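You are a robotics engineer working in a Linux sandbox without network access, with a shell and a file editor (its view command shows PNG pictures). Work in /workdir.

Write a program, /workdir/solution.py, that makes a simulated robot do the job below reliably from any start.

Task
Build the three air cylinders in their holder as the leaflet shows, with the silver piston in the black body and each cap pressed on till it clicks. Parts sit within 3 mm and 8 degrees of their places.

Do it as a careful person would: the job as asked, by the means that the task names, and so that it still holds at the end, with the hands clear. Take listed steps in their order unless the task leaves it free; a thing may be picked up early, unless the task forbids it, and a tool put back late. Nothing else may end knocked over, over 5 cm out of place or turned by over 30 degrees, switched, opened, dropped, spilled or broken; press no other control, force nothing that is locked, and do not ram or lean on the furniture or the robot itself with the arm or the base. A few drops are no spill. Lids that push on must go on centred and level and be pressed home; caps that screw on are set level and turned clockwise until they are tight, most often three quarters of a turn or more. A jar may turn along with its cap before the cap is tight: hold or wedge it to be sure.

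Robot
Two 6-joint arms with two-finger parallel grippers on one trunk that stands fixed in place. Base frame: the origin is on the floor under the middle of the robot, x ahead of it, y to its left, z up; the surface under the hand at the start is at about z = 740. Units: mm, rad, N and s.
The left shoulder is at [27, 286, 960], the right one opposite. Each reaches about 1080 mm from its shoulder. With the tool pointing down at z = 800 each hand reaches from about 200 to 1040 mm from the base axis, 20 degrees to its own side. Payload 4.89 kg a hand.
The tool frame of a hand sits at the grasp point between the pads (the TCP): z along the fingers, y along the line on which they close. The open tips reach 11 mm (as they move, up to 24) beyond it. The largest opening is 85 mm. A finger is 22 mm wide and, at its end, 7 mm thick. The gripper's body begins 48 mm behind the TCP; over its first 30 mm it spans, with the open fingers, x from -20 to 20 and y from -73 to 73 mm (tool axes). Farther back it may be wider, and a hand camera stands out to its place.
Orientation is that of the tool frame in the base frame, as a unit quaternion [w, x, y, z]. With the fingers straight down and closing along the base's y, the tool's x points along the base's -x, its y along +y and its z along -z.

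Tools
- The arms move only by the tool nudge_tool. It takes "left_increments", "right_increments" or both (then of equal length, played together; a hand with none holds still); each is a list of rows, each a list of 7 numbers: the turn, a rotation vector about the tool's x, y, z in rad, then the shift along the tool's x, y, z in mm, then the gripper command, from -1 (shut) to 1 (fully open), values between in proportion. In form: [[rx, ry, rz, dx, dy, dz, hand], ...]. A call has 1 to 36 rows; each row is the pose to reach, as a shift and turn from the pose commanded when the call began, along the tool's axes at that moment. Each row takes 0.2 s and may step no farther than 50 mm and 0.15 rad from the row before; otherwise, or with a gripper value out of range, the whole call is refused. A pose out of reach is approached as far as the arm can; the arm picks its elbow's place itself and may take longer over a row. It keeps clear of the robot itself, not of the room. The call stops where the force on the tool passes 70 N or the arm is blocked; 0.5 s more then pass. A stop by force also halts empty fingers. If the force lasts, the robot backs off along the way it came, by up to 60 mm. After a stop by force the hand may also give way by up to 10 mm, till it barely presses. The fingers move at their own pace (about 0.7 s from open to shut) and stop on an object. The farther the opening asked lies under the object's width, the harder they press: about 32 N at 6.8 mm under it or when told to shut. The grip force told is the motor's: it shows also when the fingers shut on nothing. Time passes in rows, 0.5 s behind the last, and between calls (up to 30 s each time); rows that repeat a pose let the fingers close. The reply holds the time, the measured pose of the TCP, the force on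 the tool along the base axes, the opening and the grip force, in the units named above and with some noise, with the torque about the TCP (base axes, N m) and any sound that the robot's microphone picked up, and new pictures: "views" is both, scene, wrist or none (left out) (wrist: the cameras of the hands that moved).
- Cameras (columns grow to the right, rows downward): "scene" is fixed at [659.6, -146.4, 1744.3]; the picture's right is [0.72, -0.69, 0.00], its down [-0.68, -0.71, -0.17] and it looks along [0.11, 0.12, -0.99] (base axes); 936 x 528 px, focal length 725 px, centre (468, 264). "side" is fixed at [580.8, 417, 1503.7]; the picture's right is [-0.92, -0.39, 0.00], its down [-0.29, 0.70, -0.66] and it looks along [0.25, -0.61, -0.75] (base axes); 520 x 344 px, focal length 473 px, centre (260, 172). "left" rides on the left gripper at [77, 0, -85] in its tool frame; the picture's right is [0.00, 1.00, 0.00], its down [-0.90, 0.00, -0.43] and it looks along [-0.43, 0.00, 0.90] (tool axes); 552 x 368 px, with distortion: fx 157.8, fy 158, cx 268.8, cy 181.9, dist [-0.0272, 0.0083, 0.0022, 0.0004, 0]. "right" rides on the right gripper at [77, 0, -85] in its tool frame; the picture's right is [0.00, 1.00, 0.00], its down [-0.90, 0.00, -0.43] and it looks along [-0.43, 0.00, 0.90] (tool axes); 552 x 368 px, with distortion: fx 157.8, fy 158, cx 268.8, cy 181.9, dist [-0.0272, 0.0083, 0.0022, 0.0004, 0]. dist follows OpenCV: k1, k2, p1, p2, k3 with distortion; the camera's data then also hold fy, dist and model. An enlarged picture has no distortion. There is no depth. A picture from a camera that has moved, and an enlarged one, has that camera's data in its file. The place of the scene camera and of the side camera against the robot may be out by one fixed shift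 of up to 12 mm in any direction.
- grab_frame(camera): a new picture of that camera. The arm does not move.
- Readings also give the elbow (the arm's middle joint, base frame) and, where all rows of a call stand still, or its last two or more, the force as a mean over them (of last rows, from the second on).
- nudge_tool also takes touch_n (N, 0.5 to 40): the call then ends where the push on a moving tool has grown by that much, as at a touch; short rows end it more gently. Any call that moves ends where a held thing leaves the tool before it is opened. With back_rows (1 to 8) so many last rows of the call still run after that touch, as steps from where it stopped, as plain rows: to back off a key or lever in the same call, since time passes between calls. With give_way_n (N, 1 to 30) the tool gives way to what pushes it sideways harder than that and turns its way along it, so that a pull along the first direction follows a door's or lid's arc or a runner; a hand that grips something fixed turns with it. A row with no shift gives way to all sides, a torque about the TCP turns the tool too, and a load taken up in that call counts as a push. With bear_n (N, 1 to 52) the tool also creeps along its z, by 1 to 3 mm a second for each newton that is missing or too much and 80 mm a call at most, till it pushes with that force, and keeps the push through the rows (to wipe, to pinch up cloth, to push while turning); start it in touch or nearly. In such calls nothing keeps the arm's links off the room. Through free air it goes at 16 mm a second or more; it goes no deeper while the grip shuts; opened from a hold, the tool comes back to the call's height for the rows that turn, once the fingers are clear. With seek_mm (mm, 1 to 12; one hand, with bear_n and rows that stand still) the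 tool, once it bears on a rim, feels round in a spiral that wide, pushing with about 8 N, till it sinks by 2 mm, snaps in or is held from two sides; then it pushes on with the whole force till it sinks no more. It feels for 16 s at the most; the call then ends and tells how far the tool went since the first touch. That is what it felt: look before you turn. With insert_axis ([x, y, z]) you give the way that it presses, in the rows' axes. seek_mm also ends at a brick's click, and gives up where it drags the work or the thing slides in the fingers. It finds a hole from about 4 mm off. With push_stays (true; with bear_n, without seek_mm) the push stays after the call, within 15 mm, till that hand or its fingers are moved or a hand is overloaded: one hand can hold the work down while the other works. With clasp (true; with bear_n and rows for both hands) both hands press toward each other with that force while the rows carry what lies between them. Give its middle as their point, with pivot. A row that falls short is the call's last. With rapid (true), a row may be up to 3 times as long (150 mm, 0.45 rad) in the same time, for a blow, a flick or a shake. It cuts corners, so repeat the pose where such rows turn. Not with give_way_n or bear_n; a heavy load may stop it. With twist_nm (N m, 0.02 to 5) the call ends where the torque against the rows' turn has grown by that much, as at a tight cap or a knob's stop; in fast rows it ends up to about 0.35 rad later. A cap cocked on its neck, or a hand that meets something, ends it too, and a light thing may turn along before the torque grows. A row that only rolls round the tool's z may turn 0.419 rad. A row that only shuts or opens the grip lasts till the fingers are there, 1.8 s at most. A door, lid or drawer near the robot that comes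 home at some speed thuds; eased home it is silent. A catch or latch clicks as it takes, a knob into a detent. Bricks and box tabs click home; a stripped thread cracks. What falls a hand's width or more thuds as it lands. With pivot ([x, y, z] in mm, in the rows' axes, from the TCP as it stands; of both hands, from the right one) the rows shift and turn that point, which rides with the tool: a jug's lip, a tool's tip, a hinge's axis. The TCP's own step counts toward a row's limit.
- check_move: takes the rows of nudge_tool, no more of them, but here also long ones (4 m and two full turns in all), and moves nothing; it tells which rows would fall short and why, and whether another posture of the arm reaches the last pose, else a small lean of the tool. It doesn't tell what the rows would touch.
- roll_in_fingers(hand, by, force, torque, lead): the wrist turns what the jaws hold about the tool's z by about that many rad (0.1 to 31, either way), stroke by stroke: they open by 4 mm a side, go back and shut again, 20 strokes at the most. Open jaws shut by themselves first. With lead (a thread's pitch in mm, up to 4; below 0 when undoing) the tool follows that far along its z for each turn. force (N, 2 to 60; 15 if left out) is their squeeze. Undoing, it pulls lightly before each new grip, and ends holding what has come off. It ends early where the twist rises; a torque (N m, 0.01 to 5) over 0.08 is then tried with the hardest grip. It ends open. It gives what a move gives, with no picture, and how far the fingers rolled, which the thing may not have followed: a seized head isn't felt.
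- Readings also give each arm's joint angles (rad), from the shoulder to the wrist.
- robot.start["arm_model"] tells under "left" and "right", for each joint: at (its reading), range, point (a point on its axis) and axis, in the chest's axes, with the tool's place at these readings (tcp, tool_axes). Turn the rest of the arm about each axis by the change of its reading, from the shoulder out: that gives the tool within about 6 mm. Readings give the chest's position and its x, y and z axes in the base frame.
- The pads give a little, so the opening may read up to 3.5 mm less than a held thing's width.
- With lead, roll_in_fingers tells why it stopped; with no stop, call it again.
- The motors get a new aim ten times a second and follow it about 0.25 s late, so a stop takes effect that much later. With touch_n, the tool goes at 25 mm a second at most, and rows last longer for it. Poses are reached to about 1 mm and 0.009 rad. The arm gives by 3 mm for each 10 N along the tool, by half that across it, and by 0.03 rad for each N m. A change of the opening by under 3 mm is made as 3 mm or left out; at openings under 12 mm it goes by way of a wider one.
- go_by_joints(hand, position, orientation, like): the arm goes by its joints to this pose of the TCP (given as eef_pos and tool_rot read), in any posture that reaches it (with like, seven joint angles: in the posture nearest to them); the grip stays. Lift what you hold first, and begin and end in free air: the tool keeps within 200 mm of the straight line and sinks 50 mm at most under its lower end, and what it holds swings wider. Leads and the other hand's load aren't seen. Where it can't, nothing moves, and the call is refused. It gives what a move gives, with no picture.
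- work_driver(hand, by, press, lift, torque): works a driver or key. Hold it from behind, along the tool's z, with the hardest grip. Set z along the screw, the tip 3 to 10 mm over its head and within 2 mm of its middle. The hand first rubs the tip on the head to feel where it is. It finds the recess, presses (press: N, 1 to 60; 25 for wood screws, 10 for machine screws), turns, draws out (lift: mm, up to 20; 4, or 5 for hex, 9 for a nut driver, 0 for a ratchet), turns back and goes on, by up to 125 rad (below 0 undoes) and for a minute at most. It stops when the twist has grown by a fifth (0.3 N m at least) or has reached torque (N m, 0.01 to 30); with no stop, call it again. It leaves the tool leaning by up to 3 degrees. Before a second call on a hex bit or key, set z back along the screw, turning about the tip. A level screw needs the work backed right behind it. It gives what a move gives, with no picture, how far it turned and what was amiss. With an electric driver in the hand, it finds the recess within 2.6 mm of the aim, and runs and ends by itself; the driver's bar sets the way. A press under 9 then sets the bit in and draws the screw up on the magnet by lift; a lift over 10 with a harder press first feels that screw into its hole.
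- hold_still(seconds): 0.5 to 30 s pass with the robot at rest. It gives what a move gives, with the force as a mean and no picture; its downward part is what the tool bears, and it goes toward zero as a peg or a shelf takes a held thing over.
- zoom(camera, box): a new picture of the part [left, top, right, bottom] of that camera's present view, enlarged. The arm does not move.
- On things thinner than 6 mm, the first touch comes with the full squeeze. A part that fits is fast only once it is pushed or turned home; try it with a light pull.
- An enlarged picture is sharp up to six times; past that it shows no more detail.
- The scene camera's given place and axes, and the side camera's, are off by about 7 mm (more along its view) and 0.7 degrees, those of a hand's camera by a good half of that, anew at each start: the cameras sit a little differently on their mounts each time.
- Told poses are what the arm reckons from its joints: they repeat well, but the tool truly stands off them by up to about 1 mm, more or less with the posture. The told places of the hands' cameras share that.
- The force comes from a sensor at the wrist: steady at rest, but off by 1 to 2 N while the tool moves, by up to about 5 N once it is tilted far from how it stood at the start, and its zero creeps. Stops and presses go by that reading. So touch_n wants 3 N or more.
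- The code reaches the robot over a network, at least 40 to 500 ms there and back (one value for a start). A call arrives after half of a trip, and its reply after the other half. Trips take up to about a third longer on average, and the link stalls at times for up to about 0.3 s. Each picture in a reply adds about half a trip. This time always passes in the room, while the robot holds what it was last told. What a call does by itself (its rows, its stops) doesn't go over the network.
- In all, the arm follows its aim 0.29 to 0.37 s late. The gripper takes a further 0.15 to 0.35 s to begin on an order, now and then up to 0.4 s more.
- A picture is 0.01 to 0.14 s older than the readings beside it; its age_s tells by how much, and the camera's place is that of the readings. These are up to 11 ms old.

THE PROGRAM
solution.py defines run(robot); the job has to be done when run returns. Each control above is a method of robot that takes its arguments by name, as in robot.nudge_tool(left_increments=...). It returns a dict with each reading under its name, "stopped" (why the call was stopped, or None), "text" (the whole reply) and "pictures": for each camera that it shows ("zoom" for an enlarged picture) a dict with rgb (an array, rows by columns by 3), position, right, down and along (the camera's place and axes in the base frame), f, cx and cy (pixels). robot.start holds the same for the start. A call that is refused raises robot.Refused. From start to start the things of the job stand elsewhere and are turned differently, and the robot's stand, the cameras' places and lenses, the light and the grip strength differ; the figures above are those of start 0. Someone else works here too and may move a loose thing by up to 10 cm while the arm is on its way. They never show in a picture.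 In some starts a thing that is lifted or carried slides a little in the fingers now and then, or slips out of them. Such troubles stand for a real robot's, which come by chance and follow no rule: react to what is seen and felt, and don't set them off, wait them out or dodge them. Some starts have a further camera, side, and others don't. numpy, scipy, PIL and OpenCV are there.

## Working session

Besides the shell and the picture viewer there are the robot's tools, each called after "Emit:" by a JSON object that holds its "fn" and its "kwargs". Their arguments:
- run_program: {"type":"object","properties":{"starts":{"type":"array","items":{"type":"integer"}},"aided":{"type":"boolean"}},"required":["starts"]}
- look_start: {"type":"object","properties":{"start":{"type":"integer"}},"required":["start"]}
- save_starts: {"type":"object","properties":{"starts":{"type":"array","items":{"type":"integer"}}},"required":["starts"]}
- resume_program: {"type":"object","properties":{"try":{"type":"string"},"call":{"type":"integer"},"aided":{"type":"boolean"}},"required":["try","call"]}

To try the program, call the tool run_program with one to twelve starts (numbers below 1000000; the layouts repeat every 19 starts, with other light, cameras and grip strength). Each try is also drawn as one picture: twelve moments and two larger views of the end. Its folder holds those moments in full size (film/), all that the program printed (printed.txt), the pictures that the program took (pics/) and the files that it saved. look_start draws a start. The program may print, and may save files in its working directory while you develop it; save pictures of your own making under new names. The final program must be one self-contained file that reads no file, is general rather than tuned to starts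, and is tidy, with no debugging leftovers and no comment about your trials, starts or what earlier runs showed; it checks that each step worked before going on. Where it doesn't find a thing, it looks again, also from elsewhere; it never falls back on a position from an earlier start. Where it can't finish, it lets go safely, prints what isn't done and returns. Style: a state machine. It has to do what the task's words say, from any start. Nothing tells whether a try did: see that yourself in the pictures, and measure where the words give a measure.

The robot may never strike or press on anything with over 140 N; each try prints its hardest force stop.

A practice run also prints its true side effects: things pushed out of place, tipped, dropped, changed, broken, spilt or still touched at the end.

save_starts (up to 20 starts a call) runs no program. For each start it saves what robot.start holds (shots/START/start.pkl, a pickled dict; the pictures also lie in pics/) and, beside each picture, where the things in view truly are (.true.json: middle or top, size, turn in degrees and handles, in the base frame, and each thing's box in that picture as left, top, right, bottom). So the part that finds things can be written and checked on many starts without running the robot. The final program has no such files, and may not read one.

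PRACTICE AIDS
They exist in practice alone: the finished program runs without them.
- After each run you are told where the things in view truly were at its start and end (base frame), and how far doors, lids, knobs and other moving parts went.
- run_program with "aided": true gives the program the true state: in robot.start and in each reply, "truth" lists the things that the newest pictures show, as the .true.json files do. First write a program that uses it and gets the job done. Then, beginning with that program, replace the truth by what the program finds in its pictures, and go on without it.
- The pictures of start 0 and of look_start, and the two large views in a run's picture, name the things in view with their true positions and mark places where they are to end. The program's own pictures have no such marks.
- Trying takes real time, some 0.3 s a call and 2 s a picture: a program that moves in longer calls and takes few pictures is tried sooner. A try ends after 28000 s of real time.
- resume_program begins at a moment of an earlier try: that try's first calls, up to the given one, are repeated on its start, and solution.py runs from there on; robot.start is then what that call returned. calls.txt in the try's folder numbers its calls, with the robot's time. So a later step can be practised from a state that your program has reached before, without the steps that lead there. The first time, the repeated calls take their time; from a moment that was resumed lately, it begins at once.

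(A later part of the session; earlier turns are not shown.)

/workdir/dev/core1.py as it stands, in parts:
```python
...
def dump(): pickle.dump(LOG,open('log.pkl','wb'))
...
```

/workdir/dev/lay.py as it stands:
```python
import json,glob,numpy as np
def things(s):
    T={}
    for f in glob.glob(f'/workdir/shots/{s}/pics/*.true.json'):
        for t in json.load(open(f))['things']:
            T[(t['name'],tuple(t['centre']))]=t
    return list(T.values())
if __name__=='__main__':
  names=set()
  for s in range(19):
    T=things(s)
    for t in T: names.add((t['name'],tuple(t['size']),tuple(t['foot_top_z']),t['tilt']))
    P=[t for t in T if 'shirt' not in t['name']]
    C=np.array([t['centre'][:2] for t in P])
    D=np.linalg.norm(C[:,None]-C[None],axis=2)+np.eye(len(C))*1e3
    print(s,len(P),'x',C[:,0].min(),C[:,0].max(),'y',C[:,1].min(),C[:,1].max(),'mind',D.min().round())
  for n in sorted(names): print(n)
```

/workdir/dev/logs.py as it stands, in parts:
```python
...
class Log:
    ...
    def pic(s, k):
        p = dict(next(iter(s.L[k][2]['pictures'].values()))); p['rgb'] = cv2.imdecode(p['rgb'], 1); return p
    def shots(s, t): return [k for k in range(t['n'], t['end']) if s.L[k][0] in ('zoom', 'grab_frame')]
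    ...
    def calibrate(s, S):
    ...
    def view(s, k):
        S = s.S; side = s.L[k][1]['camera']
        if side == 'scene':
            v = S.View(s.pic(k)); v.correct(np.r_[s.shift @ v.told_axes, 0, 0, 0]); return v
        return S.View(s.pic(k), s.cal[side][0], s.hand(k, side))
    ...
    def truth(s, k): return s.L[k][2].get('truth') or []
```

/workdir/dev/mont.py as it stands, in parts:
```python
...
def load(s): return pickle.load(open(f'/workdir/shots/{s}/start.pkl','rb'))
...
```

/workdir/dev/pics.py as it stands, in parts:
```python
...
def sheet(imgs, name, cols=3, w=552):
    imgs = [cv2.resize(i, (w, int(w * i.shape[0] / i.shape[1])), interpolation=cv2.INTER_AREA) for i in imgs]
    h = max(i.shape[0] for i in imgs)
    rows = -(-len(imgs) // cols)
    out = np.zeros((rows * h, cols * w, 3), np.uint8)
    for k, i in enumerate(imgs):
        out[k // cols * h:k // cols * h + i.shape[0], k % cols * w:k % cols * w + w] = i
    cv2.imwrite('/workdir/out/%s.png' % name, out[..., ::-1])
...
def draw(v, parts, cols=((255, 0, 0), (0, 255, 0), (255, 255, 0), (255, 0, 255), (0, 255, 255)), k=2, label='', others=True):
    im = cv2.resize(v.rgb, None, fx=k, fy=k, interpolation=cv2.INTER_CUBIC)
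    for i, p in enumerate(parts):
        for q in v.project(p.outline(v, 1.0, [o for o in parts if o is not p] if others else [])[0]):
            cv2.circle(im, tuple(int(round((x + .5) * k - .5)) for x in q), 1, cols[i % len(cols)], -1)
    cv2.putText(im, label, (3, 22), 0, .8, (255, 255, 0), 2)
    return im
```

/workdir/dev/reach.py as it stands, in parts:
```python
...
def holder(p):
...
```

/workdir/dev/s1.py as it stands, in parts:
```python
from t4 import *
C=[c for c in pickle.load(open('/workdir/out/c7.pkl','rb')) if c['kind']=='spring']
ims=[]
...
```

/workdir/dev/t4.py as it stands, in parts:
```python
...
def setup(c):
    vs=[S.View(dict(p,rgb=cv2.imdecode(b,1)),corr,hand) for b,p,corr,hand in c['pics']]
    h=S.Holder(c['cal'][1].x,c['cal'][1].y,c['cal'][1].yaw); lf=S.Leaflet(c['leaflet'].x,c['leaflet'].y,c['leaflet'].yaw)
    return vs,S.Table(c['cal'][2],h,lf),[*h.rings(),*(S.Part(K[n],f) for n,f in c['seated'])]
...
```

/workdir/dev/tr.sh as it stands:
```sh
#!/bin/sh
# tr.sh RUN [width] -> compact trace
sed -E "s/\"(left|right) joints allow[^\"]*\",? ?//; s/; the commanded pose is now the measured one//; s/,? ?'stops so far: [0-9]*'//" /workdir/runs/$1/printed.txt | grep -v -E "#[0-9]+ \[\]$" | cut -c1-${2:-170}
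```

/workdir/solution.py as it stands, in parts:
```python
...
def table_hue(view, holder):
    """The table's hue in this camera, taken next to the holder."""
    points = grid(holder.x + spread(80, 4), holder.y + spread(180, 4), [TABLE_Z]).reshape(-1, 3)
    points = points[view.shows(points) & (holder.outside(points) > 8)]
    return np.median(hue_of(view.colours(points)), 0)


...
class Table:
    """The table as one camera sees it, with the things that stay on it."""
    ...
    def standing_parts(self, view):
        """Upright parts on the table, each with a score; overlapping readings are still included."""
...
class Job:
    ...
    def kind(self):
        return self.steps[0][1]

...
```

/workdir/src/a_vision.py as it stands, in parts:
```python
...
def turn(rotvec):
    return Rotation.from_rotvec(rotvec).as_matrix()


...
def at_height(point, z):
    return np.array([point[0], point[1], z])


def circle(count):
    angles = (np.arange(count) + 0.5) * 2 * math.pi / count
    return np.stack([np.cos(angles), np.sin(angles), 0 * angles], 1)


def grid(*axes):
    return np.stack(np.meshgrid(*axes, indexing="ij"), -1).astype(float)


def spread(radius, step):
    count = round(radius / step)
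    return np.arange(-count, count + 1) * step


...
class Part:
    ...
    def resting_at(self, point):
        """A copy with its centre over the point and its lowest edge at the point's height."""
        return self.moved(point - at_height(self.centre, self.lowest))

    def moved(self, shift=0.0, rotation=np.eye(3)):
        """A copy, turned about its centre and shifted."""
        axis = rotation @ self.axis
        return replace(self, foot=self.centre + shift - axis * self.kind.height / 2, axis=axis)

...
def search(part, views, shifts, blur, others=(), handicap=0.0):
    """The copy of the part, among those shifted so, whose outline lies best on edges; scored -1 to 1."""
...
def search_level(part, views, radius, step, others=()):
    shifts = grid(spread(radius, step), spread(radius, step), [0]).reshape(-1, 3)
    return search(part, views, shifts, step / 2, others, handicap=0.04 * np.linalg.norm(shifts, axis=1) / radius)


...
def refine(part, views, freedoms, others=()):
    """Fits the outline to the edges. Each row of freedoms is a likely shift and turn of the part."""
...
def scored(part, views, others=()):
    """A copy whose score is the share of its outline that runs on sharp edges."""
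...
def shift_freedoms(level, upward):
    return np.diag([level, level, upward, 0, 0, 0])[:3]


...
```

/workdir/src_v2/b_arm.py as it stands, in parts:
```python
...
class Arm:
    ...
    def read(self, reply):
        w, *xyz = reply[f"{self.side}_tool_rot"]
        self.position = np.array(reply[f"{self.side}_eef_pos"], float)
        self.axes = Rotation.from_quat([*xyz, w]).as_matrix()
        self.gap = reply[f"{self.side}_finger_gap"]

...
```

View /workdir/out/springs.png

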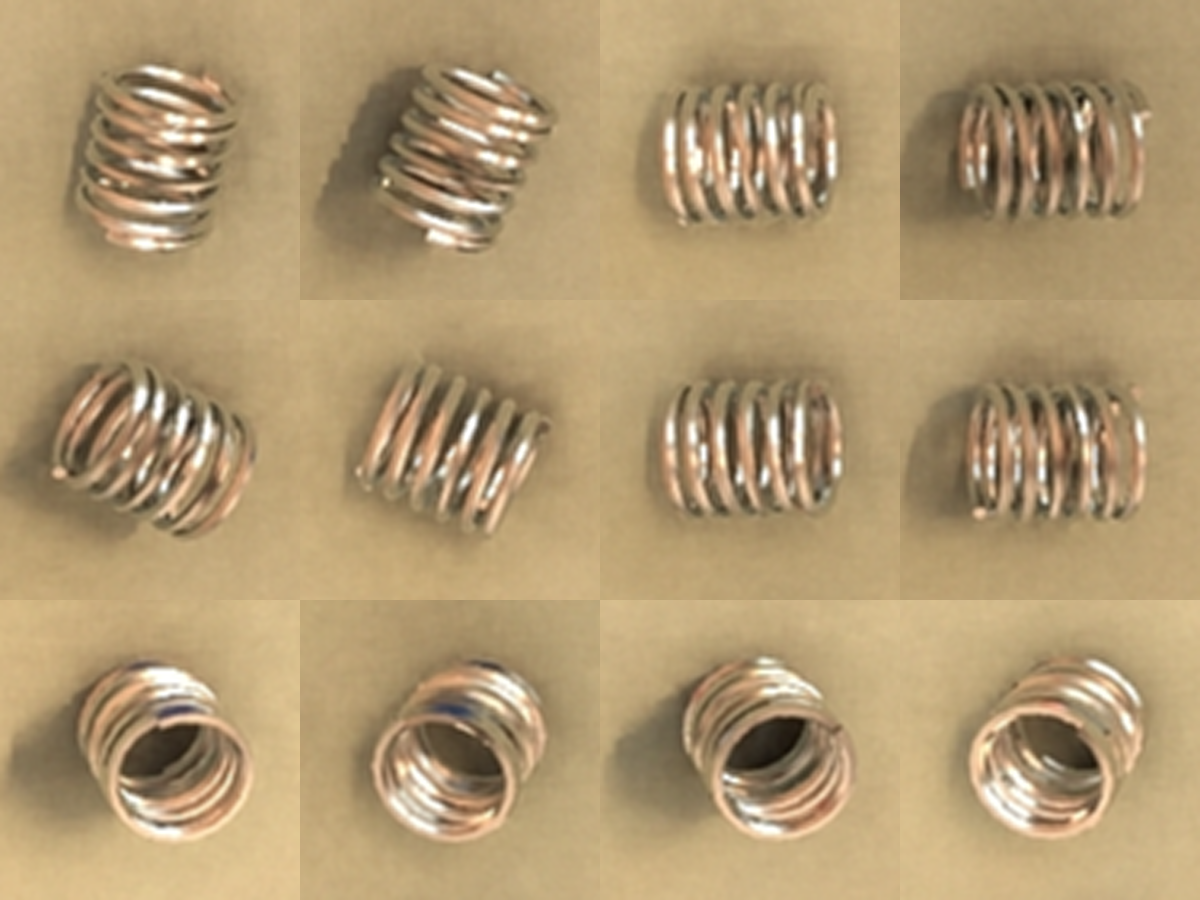

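```bash
cd /workdir/dev; cat > s2.py <<'E'
from t4 import *
import math
C=[c for c in pickle.load(open('/workdir/out/c7.pkl','rb')) if c['kind']=='spring']
def one(c):
    cv2.setNumThreads(1)
    vs,T,o=setup(c); rng=np.random.default_rng(c['n']); tr=np.array(c['truth']['centre'])
    spot=S.at_height(tr+np.r_[rng.uniform(-8,8,2),0],740)
    up=S.search_level(S.Part(S.SPRING,spot),vs,14,2,o); s0=up.score
    up=S.refine(S.search_level(up,vs,2,.5,o),vs,S.shift_freedoms(2,1),o)
    ly=max((S.search_level(S.Part(S.COILS,spot,a).resting_at(spot),vs,14,2,o) for a in S.circle(32)[:16]),key=lambda p:p.score)
    ly=max((S.search_level(ly.moved(0,S.turn(S.UP*a)),vs,2,.5,o) for a in S.spread(.15,.05)),key=lambda p:p.score)
    l2=S.scored(S.replace(ly,kind=S.SPRING),vs,o); l3=S.refine(l2,vs,S.shift_freedoms(2,.5),o)
    return '%s %d tilt %d yaw %4d | up %.2f %.2f err %.1f | ly %.2f %s head %.0f sc %.2f ref %.2f %s'%(c['run'][-2:],c['n'],c['truth']['tilt'],c['truth']['yaw'],s0,up.score,np.linalg.norm(up.centre-tr),ly.score,(ly.centre-tr).round(1),np.degrees(math.atan2(ly.axis[1],ly.axis[0])),l2.score,l3.score,(l3.centre-tr).round(1)), np.hstack([cv2.resize(draw(v,[ly],k=2)[208:528,392:712],(300,300)) for v in vs]) if c['truth']['tilt']>3 else None
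with Pool(2) as P: R=P.map(one,C)
for r in R: print(r[0])
sheet([r[1] for r in R if r[1] is not None],'fits',2,600)
E
python s2.py
```

```text
30 345 tilt 0 yaw   43 | up 0.52 1.08 err 1.1 | ly 0.16 [ 4.4  9.8 -0.6] head 65 sc 0.26 ref 0.29 [ 4.4  9.3 -0.5]
30 375 tilt 0 yaw  -15 | up 0.46 1.04 err 1.5 | ly 0.30 [ 8.9 -1.4 -0.6] head 169 sc 0.30 ref 0.29 [ 9.  -1.5 -0.8]
30 392 tilt 0 yaw  117 | up 0.55 1.04 err 1.5 | ly 0.33 [ 8.  -5.3 -0.6] head 152 sc 0.35 ref 0.39 [ 8.  -4.9 -0.6]
30 422 tilt 0 yaw  107 | up 0.54 1.02 err 0.7 | ly 0.23 [ 5.9  7.  -0.6] head 48 sc 0.33 ref 0.30 [ 6.1  6.6 -0.6]
30 438 tilt 0 yaw   63 | up 0.45 1.04 err 0.1 | ly 0.17 [ 3.7 11.  -0.6] head 79 sc 0.17 ref 0.18 [ 4.  10.6 -0.7]
30 462 tilt 0 yaw   65 | up 0.54 1.01 err 1.4 | ly 0.24 [ 6.   9.1 -0.6] head 51 sc 0.29 ref 0.31 [ 6.1  8.9 -0.6]
30 499 tilt 90 yaw  -97 | up 0.40 0.58 err 3.0 | ly 0.23 [12.1 -3.5  0.4] head 166 sc 0.40 ref 0.42 [12.1 -3.1  0.3]
30 541 tilt 90 yaw -169 | up 0.40 0.49 err 5.5 | ly 0.15 [8.2 4.2 0.4] head 42 sc 0.18 ref 0.20 [8.  4.1 0.4]
30 569 tilt 90 yaw  163 | up 0.37 0.61 err 3.2 | ly 0.21 [10.3 -3.7  0.4] head 6 sc 0.20 ref 0.21 [10.8 -3.6  0.4]
30 623 tilt 90 yaw -170 | up 0.37 0.38 err 5.6 | ly 0.17 [ 6.7 -6.   0.4] head 155 sc 0.20 ref 0.26 [ 6.1 -6.   0.4]
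31 436 tilt 0 yaw  111 | up 0.56 1.03 err 0.9 | ly 0.23 [ 7.6  6.8 -0.6] head 51 sc 0.25 ref 0.27 [ 7.8  7.1 -0.6]
31 621 tilt 0 yaw  104 | up 0.49 0.94 err 1.4 | ly 0.22 [ 2.3  7.5 -0.6] head 84 sc 0.33 ref 0.31 [ 2.1  7.4 -0.6]
31 637 tilt 0 yaw  137 | up 0.33 0.78 err 17.4 | ly 0.22 [  0.2 -17.6 -17.6] head 56 sc 0.14 ref 0.18 [  0.9 -17.  -17.6]
31 649 tilt 0 yaw  166 | up 0.52 1.03 err 1.1 | ly 0.23 [ 3.7 10.5 -0.6] head 84 sc 0.22 ref 0.21 [ 3.6 10.4 -0.6]
31 677 tilt 0 yaw  -10 | up 0.55 1.05 err 1.0 | ly 0.23 [ 8.  15.4 -0.6] head 160 sc 0.15 ref 0.13 [ 8.2 15.1 -0.6]
32 494 tilt 0 yaw  -78 | up 0.47 0.96 err 1.5 | ly 0.20 [ 5.3  6.9 -0.6] head 45 sc 0.25 ref 0.23 [ 5.   6.9 -0.5]
32 517 tilt 0 yaw  -78 | up 0.45 0.98 err 1.2 | ly 0.26 [  5.  -10.8  -0.6] head 135 sc 0.30 ref 0.32 [  5.4 -10.3  -0.6]
32 540 tilt 0 yaw   85 | up 0.57 1.01 err 1.0 | ly 0.31 [ 6.2 -7.  -0.6] head 146 sc 0.37 ref 0.34 [ 6.3 -6.8 -0.6]
33 257 tilt 0 yaw   22 | up 0.51 1.06 err 1.4 | ly 0.26 [ 6.   5.5 -0.6] head 45 sc 0.28 ref 0.32 [ 6.1  5.4 -0.6]
33 285 tilt 0 yaw    8 | up 0.48 1.02 err 1.0 | ly 0.31 [ 6.7 -3.6 -0.6] head 166 sc 0.32 ref 0.36 [ 6.7 -3.1 -0.7]
33 301 tilt 0 yaw   71 | up 0.52 0.98 err 1.1 | ly 0.25 [ 8.4 -8.8 -0.6] head 143 sc 0.38 ref 0.41 [ 8.5 -8.6 -0.7]
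33 317 tilt 0 yaw   -2 | up 0.46 1.07 err 1.6 | ly 0.25 [ 4.9  3.3 -0.6] head 37 sc 0.39 ref 0.42 [ 5.   3.1 -0.7]
33 345 tilt 0 yaw  -17 | up 0.47 1.07 err 1.4 | ly 0.29 [ 2.4  1.8 -0.6] head 31 sc 0.47 ref 0.55 [ 1.7  1.6 -0.7]
34 442 tilt 0 yaw  -36 | up 0.46 1.06 err 1.4 | ly 0.19 [-0.6  4.2 -0.6] head 53 sc 0.37 ref 0.48 [-1.2  3.7 -0.7]
34 459 tilt 0 yaw -111 | up 0.44 1.06 err 0.7 | ly 0.34 [ 7.9 -3.3 -0.6] head 160 sc 0.36 ref 0.42 [ 7.9 -2.8 -0.6]
35 473 tilt 0 yaw   90 | up 0.52 1.01 err 1.3 | ly 0.19 [ 4.3 10.7 -0.6] head 73 sc 0.28 ref 0.26 [ 4.2 10.8 -0.6]
35 489 tilt 0 yaw  132 | up 0.52 0.97 err 1.3 | ly 0.23 [ 4.1 10.2 -0.6] head 65 sc 0.26 ref 0.26 [ 3.8 10.1 -0.6]
35 516 tilt 0 yaw  151 | up 0.49 0.98 err 0.7 | ly 0.20 [ 3.8  8.  -0.6] head 53 sc 0.24 ref 0.29 [ 3.4  7.7 -0.6]
```

```bash
cd /workdir/dev; python - <<'E'
s=open('s2.py').read()
s=s.replace("ly=max((S.search_level(S.Part(S.COILS,spot,a).resting_at(spot),vs,14,2,o) for a in S.circle(32)[:16]),key=lambda p:p.score)","sh=lambda r,st:S.grid(S.spread(r,st),S.spread(r,st),[0]).reshape(-1,3)\n    ly=max((S.search(S.Part(S.COILS,spot,a).resting_at(spot),vs,sh(14,2),B,o) for a in S.circle(32)[:16]),key=lambda p:p.score)")
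s=s.replace("S.search_level(ly.moved(0,S.turn(S.UP*a)),vs,2,.5,o)","S.search(ly.moved(0,S.turn(S.UP*a)),vs,sh(2,.5),B,o)")
s=s.replace("def one(c)","B=float(sys.argv[1])\nC=[c for i,c in enumerate(C) if c['truth']['tilt']>3 or i%5==0]\ndef one(c)")
open('s2.py','w').write(s)
E
python s2.py 0.5; python s2.py 0.3
```

```text
30 345 tilt 0 yaw   43 | up 0.52 1.08 err 1.1 | ly 0.29 [ 8.4 -3.2 -0.6] head 166 sc 0.28 ref 0.33 [ 7.9 -3.1 -0.7]
30 462 tilt 0 yaw   65 | up 0.54 1.01 err 1.4 | ly 0.33 [ 7.  -3.9 -0.6] head 158 sc 0.33 ref 0.33 [ 7.2 -3.8 -0.7]
30 499 tilt 90 yaw  -97 | up 0.40 0.58 err 3.0 | ly 0.43 [5.6 0.5 0.4] head 177 sc 0.53 ref 0.60 [5.2 0.1 0.5]
30 541 tilt 90 yaw -169 | up 0.40 0.49 err 5.5 | ly 0.44 [ 0.2 -1.8  0.4] head 98 sc 0.58 ref 0.63 [ 0.2 -2.2  0.4]
30 569 tilt 90 yaw  163 | up 0.37 0.61 err 3.2 | ly 0.54 [0.3 0.8 0.4] head 73 sc 0.76 ref 0.76 [0.1 0.7 0.3]
30 623 tilt 90 yaw -170 | up 0.37 0.38 err 5.6 | ly 0.47 [ 0.7 -3.   0.4] head 104 sc 0.59 ref 0.59 [ 0.7 -2.9  0.4]
31 436 tilt 0 yaw  111 | up 0.56 1.03 err 0.9 | ly 0.37 [ 8.1 -4.2 -0.6] head 160 sc 0.37 ref 0.40 [ 8.1 -4.4 -0.7]
32 494 tilt 0 yaw  -78 | up 0.47 0.96 err 1.5 | ly 0.31 [  7.3 -11.1  -0.6] head 124 sc 0.33 ref 0.31 [  7.2 -11.3  -0.7]
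33 301 tilt 0 yaw   71 | up 0.52 0.98 err 1.1 | ly 0.28 [ 7.9 -9.3 -0.6] head 146 sc 0.31 ref 0.32 [ 7.5 -9.6 -0.7]
35 473 tilt 0 yaw   90 | up 0.52 1.01 err 1.3 | ly 0.26 [11.8 -5.3 -0.6] head 166 sc 0.20 ref 0.24 [12.  -5.8 -0.5]
30 345 tilt 0 yaw   43 | up 0.52 1.08 err 1.1 | ly 0.30 [ 8.4 -3.2 -0.6] head 166 sc 0.28 ref 0.33 [ 7.9 -3.1 -0.7]
30 462 tilt 0 yaw   65 | up 0.54 1.01 err 1.4 | ly 0.32 [ 7.  -2.9 -0.6] head 158 sc 0.36 ref 0.37 [ 7.4 -2.9 -0.7]
30 499 tilt 90 yaw  -97 | up 0.40 0.58 err 3.0 | ly 0.46 [0.6 1.  0.4] head -3 sc 0.66 ref 0.68 [0.5 0.6 0.5]
30 541 tilt 90 yaw -169 | up 0.40 0.49 err 5.5 | ly 0.48 [ 0.2 -1.3  0.4] head 104 sc 0.50 ref 0.62 [-0.1 -1.   0.6]
30 569 tilt 90 yaw  163 | up 0.37 0.61 err 3.2 | ly 0.58 [-0.2 -0.7  0.4] head 73 sc 0.74 ref 0.75 [-0.1 -0.6  0.3]
30 623 tilt 90 yaw -170 | up 0.37 0.38 err 5.6 | ly 0.53 [ 0.2 -0.5  0.4] head 101 sc 0.64 ref 0.75 [-0.1 -0.2  0.1]
31 436 tilt 0 yaw  111 | up 0.56 1.03 err 0.9 | ly 0.35 [ 8.1 -4.7 -0.6] head 155 sc 0.34 ref 0.35 [ 8.1 -4.6 -0.6]
32 494 tilt 0 yaw  -78 | up 0.47 0.96 err 1.5 | ly 0.28 [  5.8 -10.6  -0.6] head 124 sc 0.31 ref 0.37 [  5.7 -10.1  -0.6]
33 301 tilt 0 yaw   71 | up 0.52 0.98 err 1.1 | ly 0.28 [ 5.4 -3.3 -0.6] head 158 sc 0.48 ref 0.48 [ 5.  -3.3 -0.6]
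35 473 tilt 0 yaw   90 | up 0.52 1.01 err 1.3 | ly 0.25 [10.8 -4.8 -0.6] head 163 sc 0.17 ref 0.23 [11.6 -5.1 -0.7]
```

View /workdir/out/fits.png

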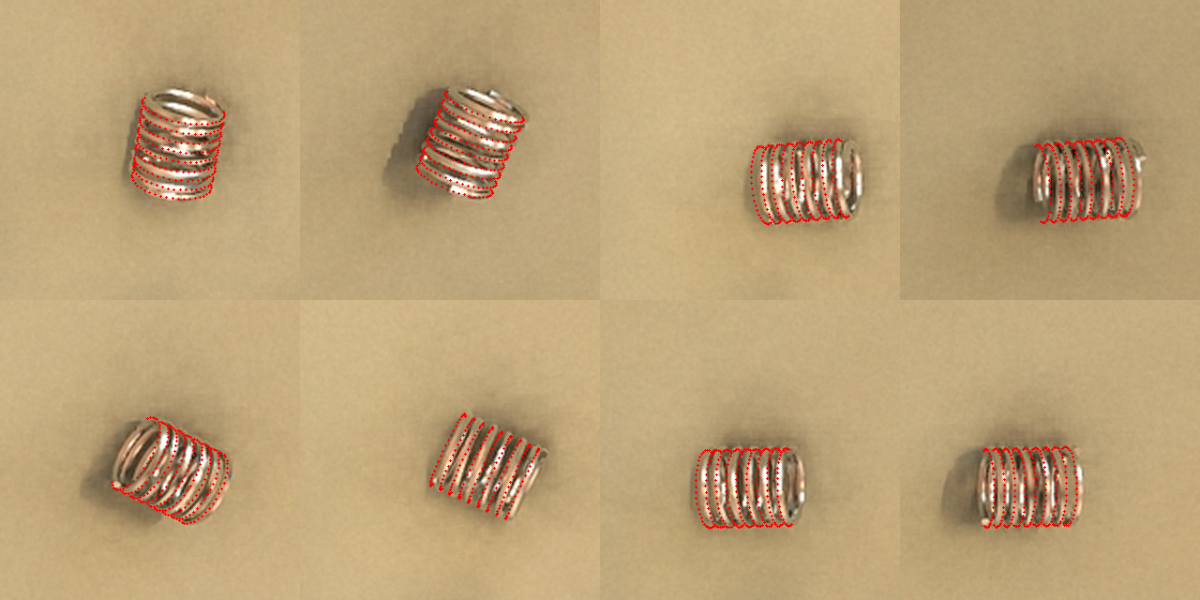

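```bash
cd /workdir; cat dev/bad.sh; for s in 30 31 32 33 34 35; do echo == $s; grep -n "fingers met" -B3 runs/007_start$s/printed.txt | grep -v "^--" | grep -E "locate|met" | cut -c1-150 | head -6; done
```

```text
#!/bin/sh
sh /workdir/dev/tr.sh $1 ${2:-165} | grep -v -E "insert off|pick gap|recover $|injected|snap|press off| survey | align slid .* score (0.9|1\.)" | grep -v -E " locate .* lean 0.[0-3].* cost 1?[0-9] \[.*\] ...:(0.[89]|1\.).*PICK" | awk '/ search /{n++; if(n>1) next} !/ search /{n=0} /truth/{if(p!~/locate/) next} /verify/{if($0!~/, 0\.[0-7][0-9]?\)\]$/) next} {print; p=$0}' | sed -E 's/\.0([],)])/\1/g'
== 30
60-  518 #229 black piston2 locate left lean 0.60 yaw 0.01 cost 87 [ 673. -187.  747.] bpi/99:0.78 -> PICK | 99:0.78 49:0.32 99:0.78 67:0.46 121:0.48 
63:Setback in pick: the fingers met something on their way to the black piston
67-  583 #257 black piston2 locate left lean 0.60 yaw 0.01 cost 85 [ 673. -187.  747.] bpi/98:0.76 -> PICK | 98:0.76 62:0.47 50:0.37 98:0.76 63:0.45 1
70:Setback in pick: the fingers met something on their way to the black piston
74-  650 #285 black piston2 locate left lean 0.60 yaw 0.01 cost 84 [ 673. -187.  747.] bpi/98:0.78 -> PICK | 46:0.30 62:0.48 98:0.78 98:0.77 61:0.49 1
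77:Setback in pick: the fingers met something on their way to the black piston
== 31
33-  322 #146 black piston0 locate right lean -0.90 yaw 1.79 cost 183 [ 840. -154.  752.] bpi/163:0.67 -> PICK | 161:0.63 159:0.44 175:0.40 163:0.67 1
36:Setback in pick: the fingers met something on their way to the black piston
76-  781 #286 silver piston1 locate right lean -1.00 yaw 2.37 cost 146 [ 837. -238.  753.] spi/100:0.52 -> PICK | 69:0.25 63:0.40 76:0.38 86:0.32 100:
79:Setback in pick: the fingers met something on their way to the silver piston
129- 1290 #466 spring0 locate right lean -0.20 yaw 0.15 cost 115 [ 864. -220.  745.] ssp/66:0.62 -> PICK | 40:0.64 66:0.62 114:0.65 73:0.71 152:0.00 0
132:Setback in pick: the fingers met something on their way to the spring
== 32
71-  654 #267 silver piston1 locate right lean -0.40 yaw -0.22 cost 121 [ 837. -230.  754.] spi/70:0.63 -> PICK | 70:0.63 98:0.24 102:0.38 84:0.47 160
74:Setback in pick: the fingers met something on their way to the silver piston
111- 1033 #381 silver piston1 locate right lean -0.20 yaw -0.00 cost 118 [ 836. -233.  755.] spi/62:0.61 -> PICK | 65:0.31 62:0.61 69:0.39 59:0.27 61:
114:Setback in pick: the fingers met something on their way to the silver piston
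124- 1166 #418 silver piston1 locate right lean -0.20 yaw -0.18 cost 118 [ 835. -234.  758.] spi/60:0.58 -> PICK | 69:0.26 60:0.43 61:0.43 72:0.26 154
127:Setback in pick: the fingers met something on their way to the silver piston
== 33
156- 1369 #583 cap2 locate right lean 0.00 yaw 0.38 cost 84 [ 841. -112.  745.] cca:0.57 -> PICK | 29:0.56 15:0.44 31:0.53 35:0.36 175:0.56 26:0.44 0:
158:Setback in pick: the fingers met something on their way to the cap
== 34
78-  620 #296 black piston2 locate right lean 0.60 yaw -0.01 cost 70 [ 790. -238.  747.] bpi/99:0.76 -> PICK | 99:0.76 99:0.76 72:0.35 68:0.37 45:0.35
81:Setback in pick: the fingers met something on their way to the black piston
85-  676 #319 black piston2 locate right lean 0.60 yaw -0.01 cost 71 [ 790. -238.  747.] bpi/99:0.75 -> PICK | 99:0.75 99:0.75 83:0.42 63:0.34 55:0.34
88:Setback in pick: the fingers met something on their way to the black piston
92-  731 #342 black piston2 locate right lean 0.60 yaw -0.01 cost 70 [ 790. -238.  748.] bpi/99:0.73 -> PICK | 99:0.73 99:0.73 67:0.37 64:0.36 112:0.4
95:Setback in pick: the fingers met something on their way to the black piston
== 35
```

```bash
cd /workdir; grep -n "rests" src_v2/a_vision.py; cat dev/mock.py | head -150
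```

```text
100:    def rests(self):
import sys,math,time,numpy as np,cv2
sys.path[:0]=['/workdir','/workdir/dev']
from scipy.spatial.transform import Rotation as Rot
from mont import load
from lay import things
import solution as S
UP=np.array([0,0,1.])
NAME={'black cylinder body':'black body','red cylinder body':'red body','silver cylinder body':'silver body','return spring':'spring','blue cylinder cap':'cap','silver piston':'silver piston','black piston':'black piston'}
K={k.name:k for k in S.KINDS}
COL={'red':(235,35,20),'black':(28,24,22),'silver':(185,150,125),'wire':(200,185,165),'blue':(55,85,140)}
def solids(k):
    if k is S.RING: return [(20.58,26.98,0,8.2)]
    if 'body' in k.name: b=k.rims[3][0]; return [(16,20,0.3,24.4),(b,16,0.3,20.2),(0,b,0.3,4)]
    if 'piston' in k.name: return [(0,k.radius,0.2,6),(0,5,6,38),(0,4.1,38,40)]
    if k is S.SPRING: return [(6,7.25,z,z+.7) for z in np.linspace(.8,14.4,6)]
    return [(5.8,19.9,4,14.9),(10,15.8,0,4)]
class Refused(Exception): pass
class Mock:
    is_mock=True; Refused=Refused
    def __init__(s,start,events=(),seed=0):
        s.rng=np.random.default_rng(seed); st=load(start); s.start=dict(st); s.events=list(events); s.time=0; s.picks=0
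        v=S.View(st['pictures']['scene']); h,_=S.find_holder(v,S.WORK_AREA.mean(0),(270,570),2,[0.]); s.leaf=S.find_leaflet(v,h)
        s.parts=[S.Part(K[NAME[t['name']]],S.at_height(t['centre'],740)) for t in things(start) if t['name'] in NAME]
        s.leaf.x+=840-h.x; s.holder=S.Holder(840,h.y,0); s.stack=[[],[],[]]; s.snapped=[]
        for p in s.parts:
            while s.holder.outside(p.foot)<p.kind.radius+1: p.foot[:2]+=S.unit(p.foot-s.holder.centre)[:2]
        s.a={}
        for k in('left','right'):
            q=st[k+'_tool_rot']; R=Rot.from_quat([*q[1:],q[0]]).as_matrix(); p=np.array(st[k+'_eef_pos']); c=S.View(st['pictures'][k])
            s.a[k]=dict(p=p,R=R,cp=p.copy(),gap=85.,held=None,co=(c.position-p)@R,cR=R.T@c.axes,err=np.r_[s.rng.normal(0,3,3),s.rng.normal(0,.005,3)],n=0)
        s.serr=np.r_[s.rng.normal(0,7,3),s.rng.normal(0,.005,3)]
    def render(s,pic,err,hand=None):
        H,W=pic['size']; v=S.View(dict(pic,rgb=np.zeros((8,8,3),np.uint8)),err); o=v.position
        uu,vv=np.meshgrid(np.arange(W),np.arange(H)); D=np.dstack([(uu-pic['cx'])/pic['f'],(vv-pic['cy'])/pic['f'],uu*0+1.])@v.axes.T
        with np.errstate(all='ignore'):
            T=np.where(D[...,2]<0,(740-o[2])/D[...,2],1e5); X=o+D*T[...,None]; img=np.empty((H,W,3),np.float32); img[:]=(140,100,75)
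            img[(X[...,0]>600)&(X[...,1]>s.holder.y-560)]=(140,130,98); img[(X[...,0]>600)&(X[...,1]>s.holder.y+355)]=(235,205,175)
            t=(750-o[2])/D[...,2]; m=(s.holder.outside(o+D*t[...,None])<0)&(t>0); img[m]=(60,62,75); T[m]=t[m]
            e=s.leaf.local(o); d=D@s.leaf.axes; t=-e[0]/d[...,0]; Y=e+d*t[...,None]; m=(t>0)&(t<T)&(abs(Y[...,1])<210)&(Y[...,2]>0)&(Y[...,2]<297); img[m]=(235,200,170); T[m]=t[m]
            for p in s.parts+s.holder.rings():
                if (p.centre-o)@v.axes[:,2]<30: continue
                c=v.project(p.centre); r=45*v.pixels_per_mm(p.centre); x0,x1,y0,y1=[int(np.clip(a,0,n)) for a,n in((c[0]-r,W),(c[0]+r,W),(c[1]-r,H),(c[1]+r,H))]
                if x1<=x0 or y1<=y0: continue
                F=p.frame(o); e=F@(o-p.foot); d=D[y0:y1,x0:x1]@F.T; TT=T[y0:y1,x0:x1]; I=img[y0:y1,x0:x1]; col=np.array(COL[p.kind.paint])
                a=d[...,0]**2+d[...,1]**2; b=d[...,0]*e[0]+d[...,1]*e[1]; c=e[0]**2+e[1]**2
                def put(t,m,sh): m=m&(t>0)&(t<TT); TT[m]=t[m]; I[m]=col*sh
                for ri,ro,z0,z1 in solids(p.kind):
                    for z in(z0,z1): t=(z-e[2])/d[...,2]; q=a*t*t+2*b*t+c; put(t,(q<=ro*ro)&(q>=ri*ri),1.0 if z>5 or ri else .85)
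                    for rr,sg,sh in((ro,-1,.68),(ri,1,.45)):
                        if rr: t=(-b+sg*np.sqrt(b*b-a*(c-rr*rr)))/a; z=e[2]+t*d[...,2]; put(t,(z>=z0)&(z<=z1),sh)
            if hand:
                e=(o-hand['p'])@hand['R']; d=D@hand['R']; g=hand['gap']/2; tip=S.tip_reach(2*g)
                for lo,hi in (((-11,g,-14),(11,g+7,tip)),((-8,g+7,-40),(8,g+14,tip-8))):
                    for m in(1,-1):
                        a=(np.array(lo)*[1,m,1]-e)/d; b=(np.array(hi)*[1,m,1]-e)/d; t0=np.minimum(a,b).max(-1); mm=(t0<np.maximum(a,b).min(-1))&(t0<T)&(t0>0); img[mm]=(95,85,80) if lo[0]<-9 else (40,35,30); T[mm]=t0[mm]
        img=cv2.GaussianBlur(img,(0,0),.7)+s.rng.normal(0,1.2,img.shape).astype(np.float32)
        return dict(pic,rgb=np.clip(img,0,255).astype(np.uint8))
    def cam(s,c):
        p=dict(s.start['pictures'][c]); p['size']=p['rgb'].shape[:2]
        if c=='scene': return p,s.serr,None
        a=s.a[c]; M=a['R']@a['cR']; p.update(position=a['p']+a['R']@a['co'],right=M[:,0],down=M[:,1],along=M[:,2]); return p,a['err'],a
    def grab_frame(s,camera): return dict(pictures={camera:s.render(*s.cam(camera))},text='',stopped=None)
    def zoom(s,camera,box):
        p,e,h=s.cam(camera); k=p['size'][1]/(box[2]-box[0]); p.update(f=p['f']*k,cx=(p['cx']-box[0])*k,cy=(p['cy']-box[1])*k,size=(int((box[3]-box[1])*k),p['size'][1]))
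        return dict(pictures={'zoom':s.render(p,e,h)},text='',stopped=None)
    def seat_of(s,p,tol):
        for i,r in enumerate(s.holder.rings()):
            if np.linalg.norm((p.foot-r.foot)[:2])<tol: return i
    def lowest(s,p): return p.foot[2] if p.tilt<.02 else p.lowest
    def blocked(s,p):
        i=s.seat_of(p,1.8)
        if i is not None and p.axis[2]>.99: return p.foot[2]<p.kind.release_z
        if s.seat_of(p,12) is not None: return p.foot[2]<p.kind.entry_z
        return s.lowest(p)<739.2
    def lay(s,p,xy,how):
        h=S.turn(UP*s.rng.uniform(0,6.3))@[1,0,0]
        if how=='up': p.axis=UP.copy()
        elif how=='down': p.axis=-UP
        else: p.axis=S.unit(h-UP*((p.kind.radius-5)/32 if 'piston' in p.kind.name else 0))
        p.foot=np.r_[xy,760.]; p.foot[2]+=740-s.lowest(p)
    def free(s,xy):
        while True:
            q=np.r_[xy+s.rng.uniform(-70,70,2),750]
            if q[0]>640 and s.holder.outside(q)>45 and s.leaf.distance(q)>45 and all(p.distance(q)>45 for p in s.parts): return q[:2]
    def settle(s,p):
        i=s.seat_of(p,1.8)
        if i is not None and p.axis[2]>.99: p.foot=S.at_height(p.foot,p.kind.home_z); p.axis=UP.copy(); s.stack[i].append(p)
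        elif s.holder.outside(p.foot)<0: print('   MOCK: let go over the holder'); s.lay(p,s.free(p.foot[:2]),'side')
        else:
            if s.lowest(p)>744: print('   MOCK: dropped from',s.lowest(p)-740)
            if abs(p.axis[2])>.96: s.lay(p,p.foot[:2],'up' if p.axis[2]>0 else 'down')
            else: p.axis=S.unit(S.unit(p.axis*[1,1,0])-UP*((p.kind.radius-5)/32 if 'piston' in p.kind.name else 0)); p.foot[2]+=740-s.lowest(p)
    def nudge_tool(s,touch_n=None,bear_n=None,**kw):
        stop=None; text=[]
        for k,a in s.a.items():
            rows=kw.get(k+'_increments')
            if not rows: continue
            rows=np.array(rows); d=np.diff(np.vstack([np.zeros(7),rows]),axis=0)
            if len(rows)>36 or np.linalg.norm(d[:,:3],axis=1).max()>.15 or np.linalg.norm(d[:,3:6],axis=1).max()>50 or abs(rows[:,6]).max()>1: raise RuntimeError('refused %s'%d)
            p0,R0=a['cp'].copy(),a['R'].copy()
            for r in rows:
                s.time+=.2; old=a['cp'],a['p'],a['R']; a['cp']=p0+R0@r[3:6]; a['p']=np.round(a['cp']); a['R']=R0@S.turn(r[:3]); want=(r[6]+1)*42.5
                def carry():
                    if a['held']: p,f,x=a['held']; p.foot=a['p']+a['R']@f; p.axis=a['R']@x; return p
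                p=carry()
                if p and a['p'][2]<old[1][2] and s.blocked(p): a['cp'],a['p'],a['R']=old; carry(); stop='touch' if touch_n else 'force'; break
                pts=np.array([(x,m*(a['gap']/2+y),S.tip_reach(a['gap'])-z) for x in(-11,0,11) for m in(1,-1) for y in(.5,7) for z in(0,15)]+[(x,y,-48) for x in(-20,20) for y in(-73,73)]+[(97,0,-80)])@a['R'].T+a['p']
                hit=[q.kind.name for q in s.parts if q is not p and q.distance(pts).min()<-1 and 'pist' not in q.kind.name and not any(q in st for st in s.stack)]+['leaflet']*int(s.leaf.distance(pts).min()<0)+['table']*int(pts[:,2].min()<740)
                if hit and abs(want-a['gap'])<9: print('   MOCK: hit',hit,a['p'])
                if p and want>p.kind.grip_width+1: a['held']=None; s.settle(p)
                if not a['held']:
                    if want<a['gap']-3:
                        for q in s.parts:
                            f=(q.foot-a['p'])@a['R']; x=q.axis@a['R']; ax=f+np.linspace(0,q.kind.height,20)[:,None]*x
                            if ((abs(ax[:,0])<11)&(abs(ax[:,1])<a['gap']/2)&(ax[:,2]<S.tip_reach(want))&(ax[:,2]>-14)).any() and want<q.kind.grip_width:
                                f[1]=0; x[1]=0; a['held']=q,f,S.unit(x); a['gap']=q.kind.grip_width-.4; s.picks+=1; a['n']=0; carry()
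                                for st in s.stack:
                                    if q in st: st.remove(q)
                    if not a['held']: a['gap']=want
                a['n']+=1
                for ev in list(s.events):
                    if ev[1]!=s.picks: continue
                    if ev[0]=='move' and not a['held'] and a['p'][2]<ev[2]:
                        q=min([q for q in s.parts if q.foot[2]<741],key=lambda q:np.linalg.norm(q.foot-a['p']))
                        if np.linalg.norm((q.foot-a['p'])[:2])<30: s.lay(q,s.free(q.foot[:2]),'up'); print('   MOCK: moved',q.kind.name); s.events.remove(ev)
                    elif ev[0]=='slide' and a['held'] and a['n']==6:
                        q,f,x=a['held']; n=S.Part(q.kind,f,x).moved(np.array([ev[2][0],0,ev[2][1]]),S.turn([0,ev[2][2],0])); a['held']=q,n.foot,n.axis; s.events.remove(ev); print('   MOCK: slid')
                    elif ev[0]=='drop' and a['held'] and a['n']==5:
                        q=a['held'][0]; a['held']=None; a['gap']=want; s.lay(q,s.free(q.foot[:2]),ev[2]); s.events.remove(ev); stop='the thing left the tool'; print('   MOCK: fell',q.kind.name,q.foot,q.axis)
                if stop: break
            if bear_n and bear_n>20 and a['held'] and not s.blocked(a['held'][0]) and a['held'][0].foot[2]<775: text.append('heard: snap'); s.snapped.append(1)
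        s.time+=.7; r=dict(stopped=stop,text='\n'.join(text+['stopped: '+stop]*(stop not in(None,'touch')) if stop else text) or 'time',time=s.time,pictures={})
        for k,a in s.a.items(): q=Rot.from_matrix(a['R']).as_quat().round(3); r.update({k+'_eef_pos':a['p'].tolist(),k+'_tool_rot':[q[3],*q[:3]],k+'_finger_gap':a['gap'],k+'_contact_force':[0,0,0],k+'_grip_force':0})
        return r
if __name__=='__main__':
    m=Mock(int(sys.argv[1]),eval(sys.argv[2]) if len(sys.argv)>2 else ()); S.run(m)
    print('RESULT',[[p.kind.name for p in st] for st in m.stack],len(m.snapped))
```

```bash
cd /workdir; sed -n 98,108p src_v2/a_vision.py; cd dev; cat > s3.py <<'E'
from t4 import *
C=[c for c in pickle.load(open('/workdir/out/c7.pkl','rb')) if 'piston' in c['kind'] and c['truth']['tilt']>3]
ims=[]
for c in C:
    vs,T,o=setup(c); ims.append(draw(vs[0],[],k=1,label='%s %d'%(c['run'][-2:],c['n'])))
    print(c['run'][-2:],c['n'],c['kind'],c['truth']['centre'],c['truth']['tilt'])
sheet(ims,'fits',4,380)
E
python s3.py
```

```text
    @property
    def rests(self):
        """The tilts at which it can be put down, each with a cost."""
        return (0.0, 0.0), (40.0, self.lying_tilt), (40.0, -self.lying_tilt)


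def body_kind(paint, bore):
    return Kind(f"{paint} body", paint, 20, 25,
                solids=((16.8, 19.4, 0.5, 24.5), (bore + 1, 19.4, 0.5, 20.7), (0, 19.4, 0.6, 4)),
                rims=((20, 0.5), (20, 24.4), (16, 24.4), (bore, 20)), walls=((20, 0.5, 24.4),),
30 229 black piston [674.0, -187.0, 748.0] 99
30 257 black piston [674.0, -187.0, 748.0] 99
31 207 black piston [670.0, -191.0, 748.0] 99
31 270 silver piston [802.0, -130.0, 754.0] 69
31 396 black piston [751.0, -362.0, 748.0] 99
31 408 black piston [670.0, -400.0, 748.0] 99
33 180 black piston [876.0, 40.0, 748.0] 99
34 198 silver piston [943.0, 144.0, 747.0] 95
34 211 silver piston [731.0, 151.0, 747.0] 95
34 269 black piston [821.0, -258.0, 748.0] 99
34 296 black piston [790.0, -239.0, 748.0] 99
34 319 black piston [790.0, -239.0, 748.0] 99
35 439 silver piston [936.0, -4.0, 747.0] 95
```

View /workdir/out/fits.png

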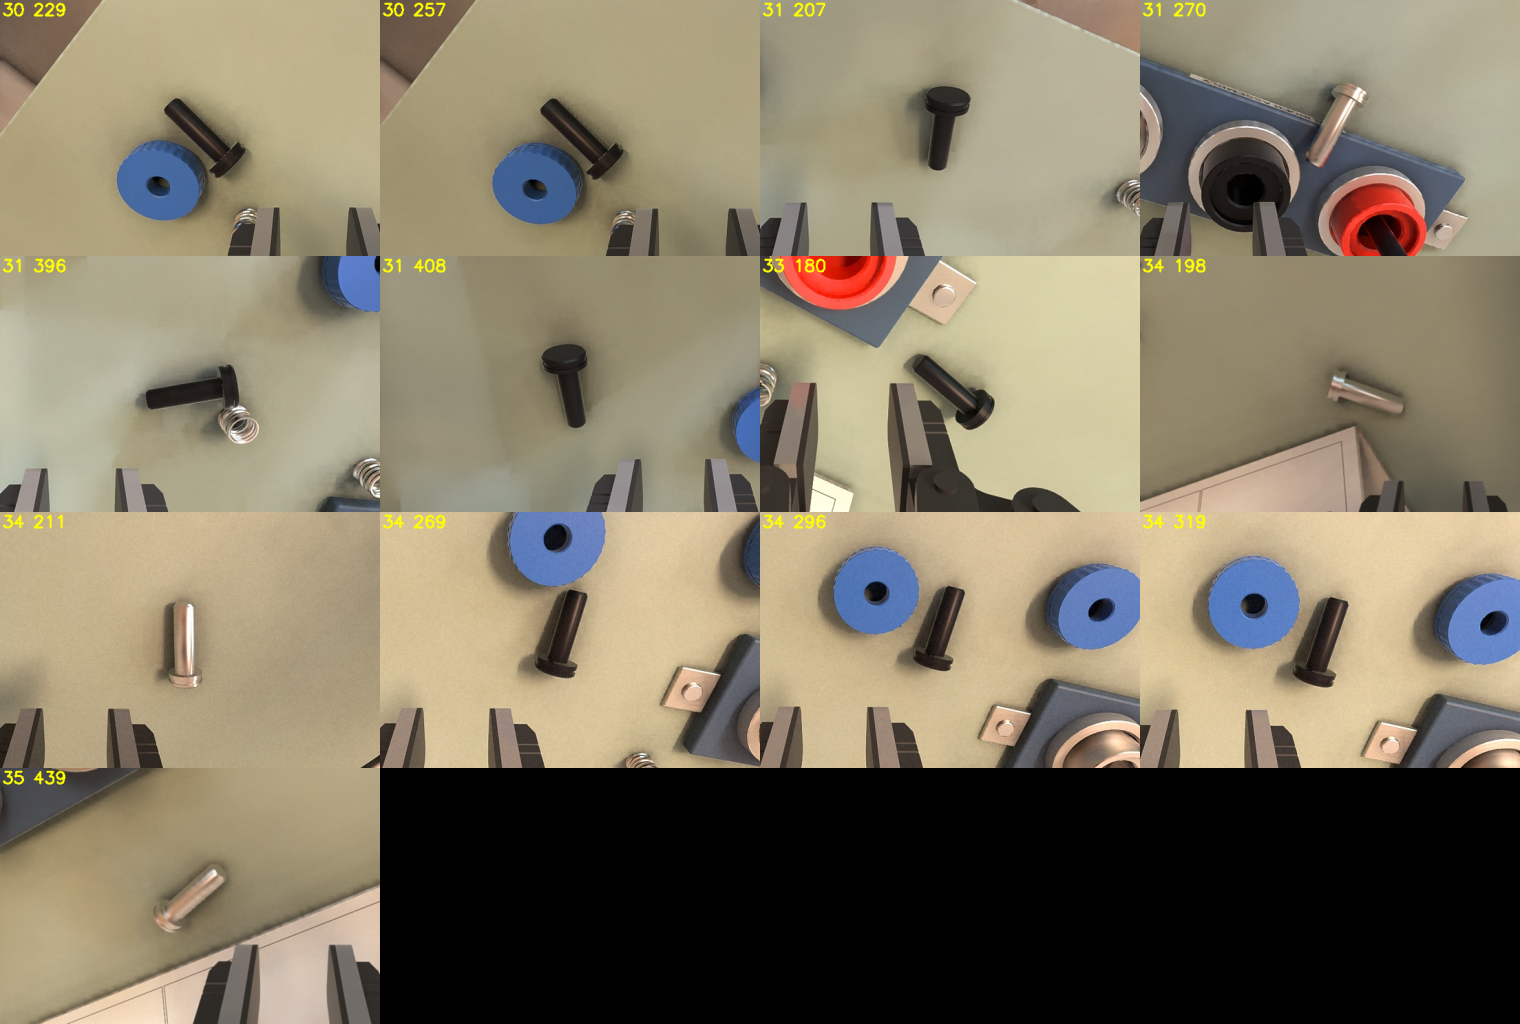

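```bash
cd /workdir/dev; cat > s4.py <<'E'
"""collects every survey of the logs: overview, reference, standing readings, truth"""
from logs import *
import solution as S, pickle
from multiprocessing import Pool
def one(run):
    cv2.setNumThreads(1)
    g=Log(run).calibrate(S); out=[]; last=None
    for t in g.T:
        if t['state']!='survey' or not g.shots(t): continue
        ks=g.shots(t); tr=g.truth(ks[0]); key=str([(x['name'],np.round(np.array(x['centre'])/5).tolist()) for x in tr])
        if key==last: continue
        last=key; ov=g.view(ks[0]); T=S.Table(S.table_hue(ov,g.holder),g.holder,g.leaflet)
        found=[p for k in ks[1:] for p in T.standing_parts(g.view(k))]
        out.append(dict(run=run,n=t['n'],kind=t['kind'],pic=g.pic(ks[0]),shift=g.shift,holder=(g.holder.x,g.holder.y,g.holder.yaw),leaflet=(g.leaflet.x,g.leaflet.y,g.leaflet.yaw),found=[(p.kind.name,p.foot,p.score) for p in found],truth=tr))
    return out
if __name__=='__main__':
    with Pool(2) as P: R=P.map(one,sys.argv[2:],1)
    pickle.dump(R,open('/workdir/out/%s.pkl'%sys.argv[1],'wb')); print([len(r) for r in R])
E
ls ../runs; time python s4.py sv 007_start30 007_start31 007_start32 007_start33 007_start34 007_start35
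```

```text
002_start0
003_start0
004_start0
004_start1
004_start5
005_start20
005_start21
005_start22
005_start23
005_start24
005_start25
005_start26
005_start27
006_start20
006_start21
006_start24
006_start25
007_start30
007_start31
007_start32
007_start33
007_start34
007_start35
[14, 10, 8, 11, 8, 6]
real	9m37.180s
user	18m3.208s
sys	0m4.936s
```

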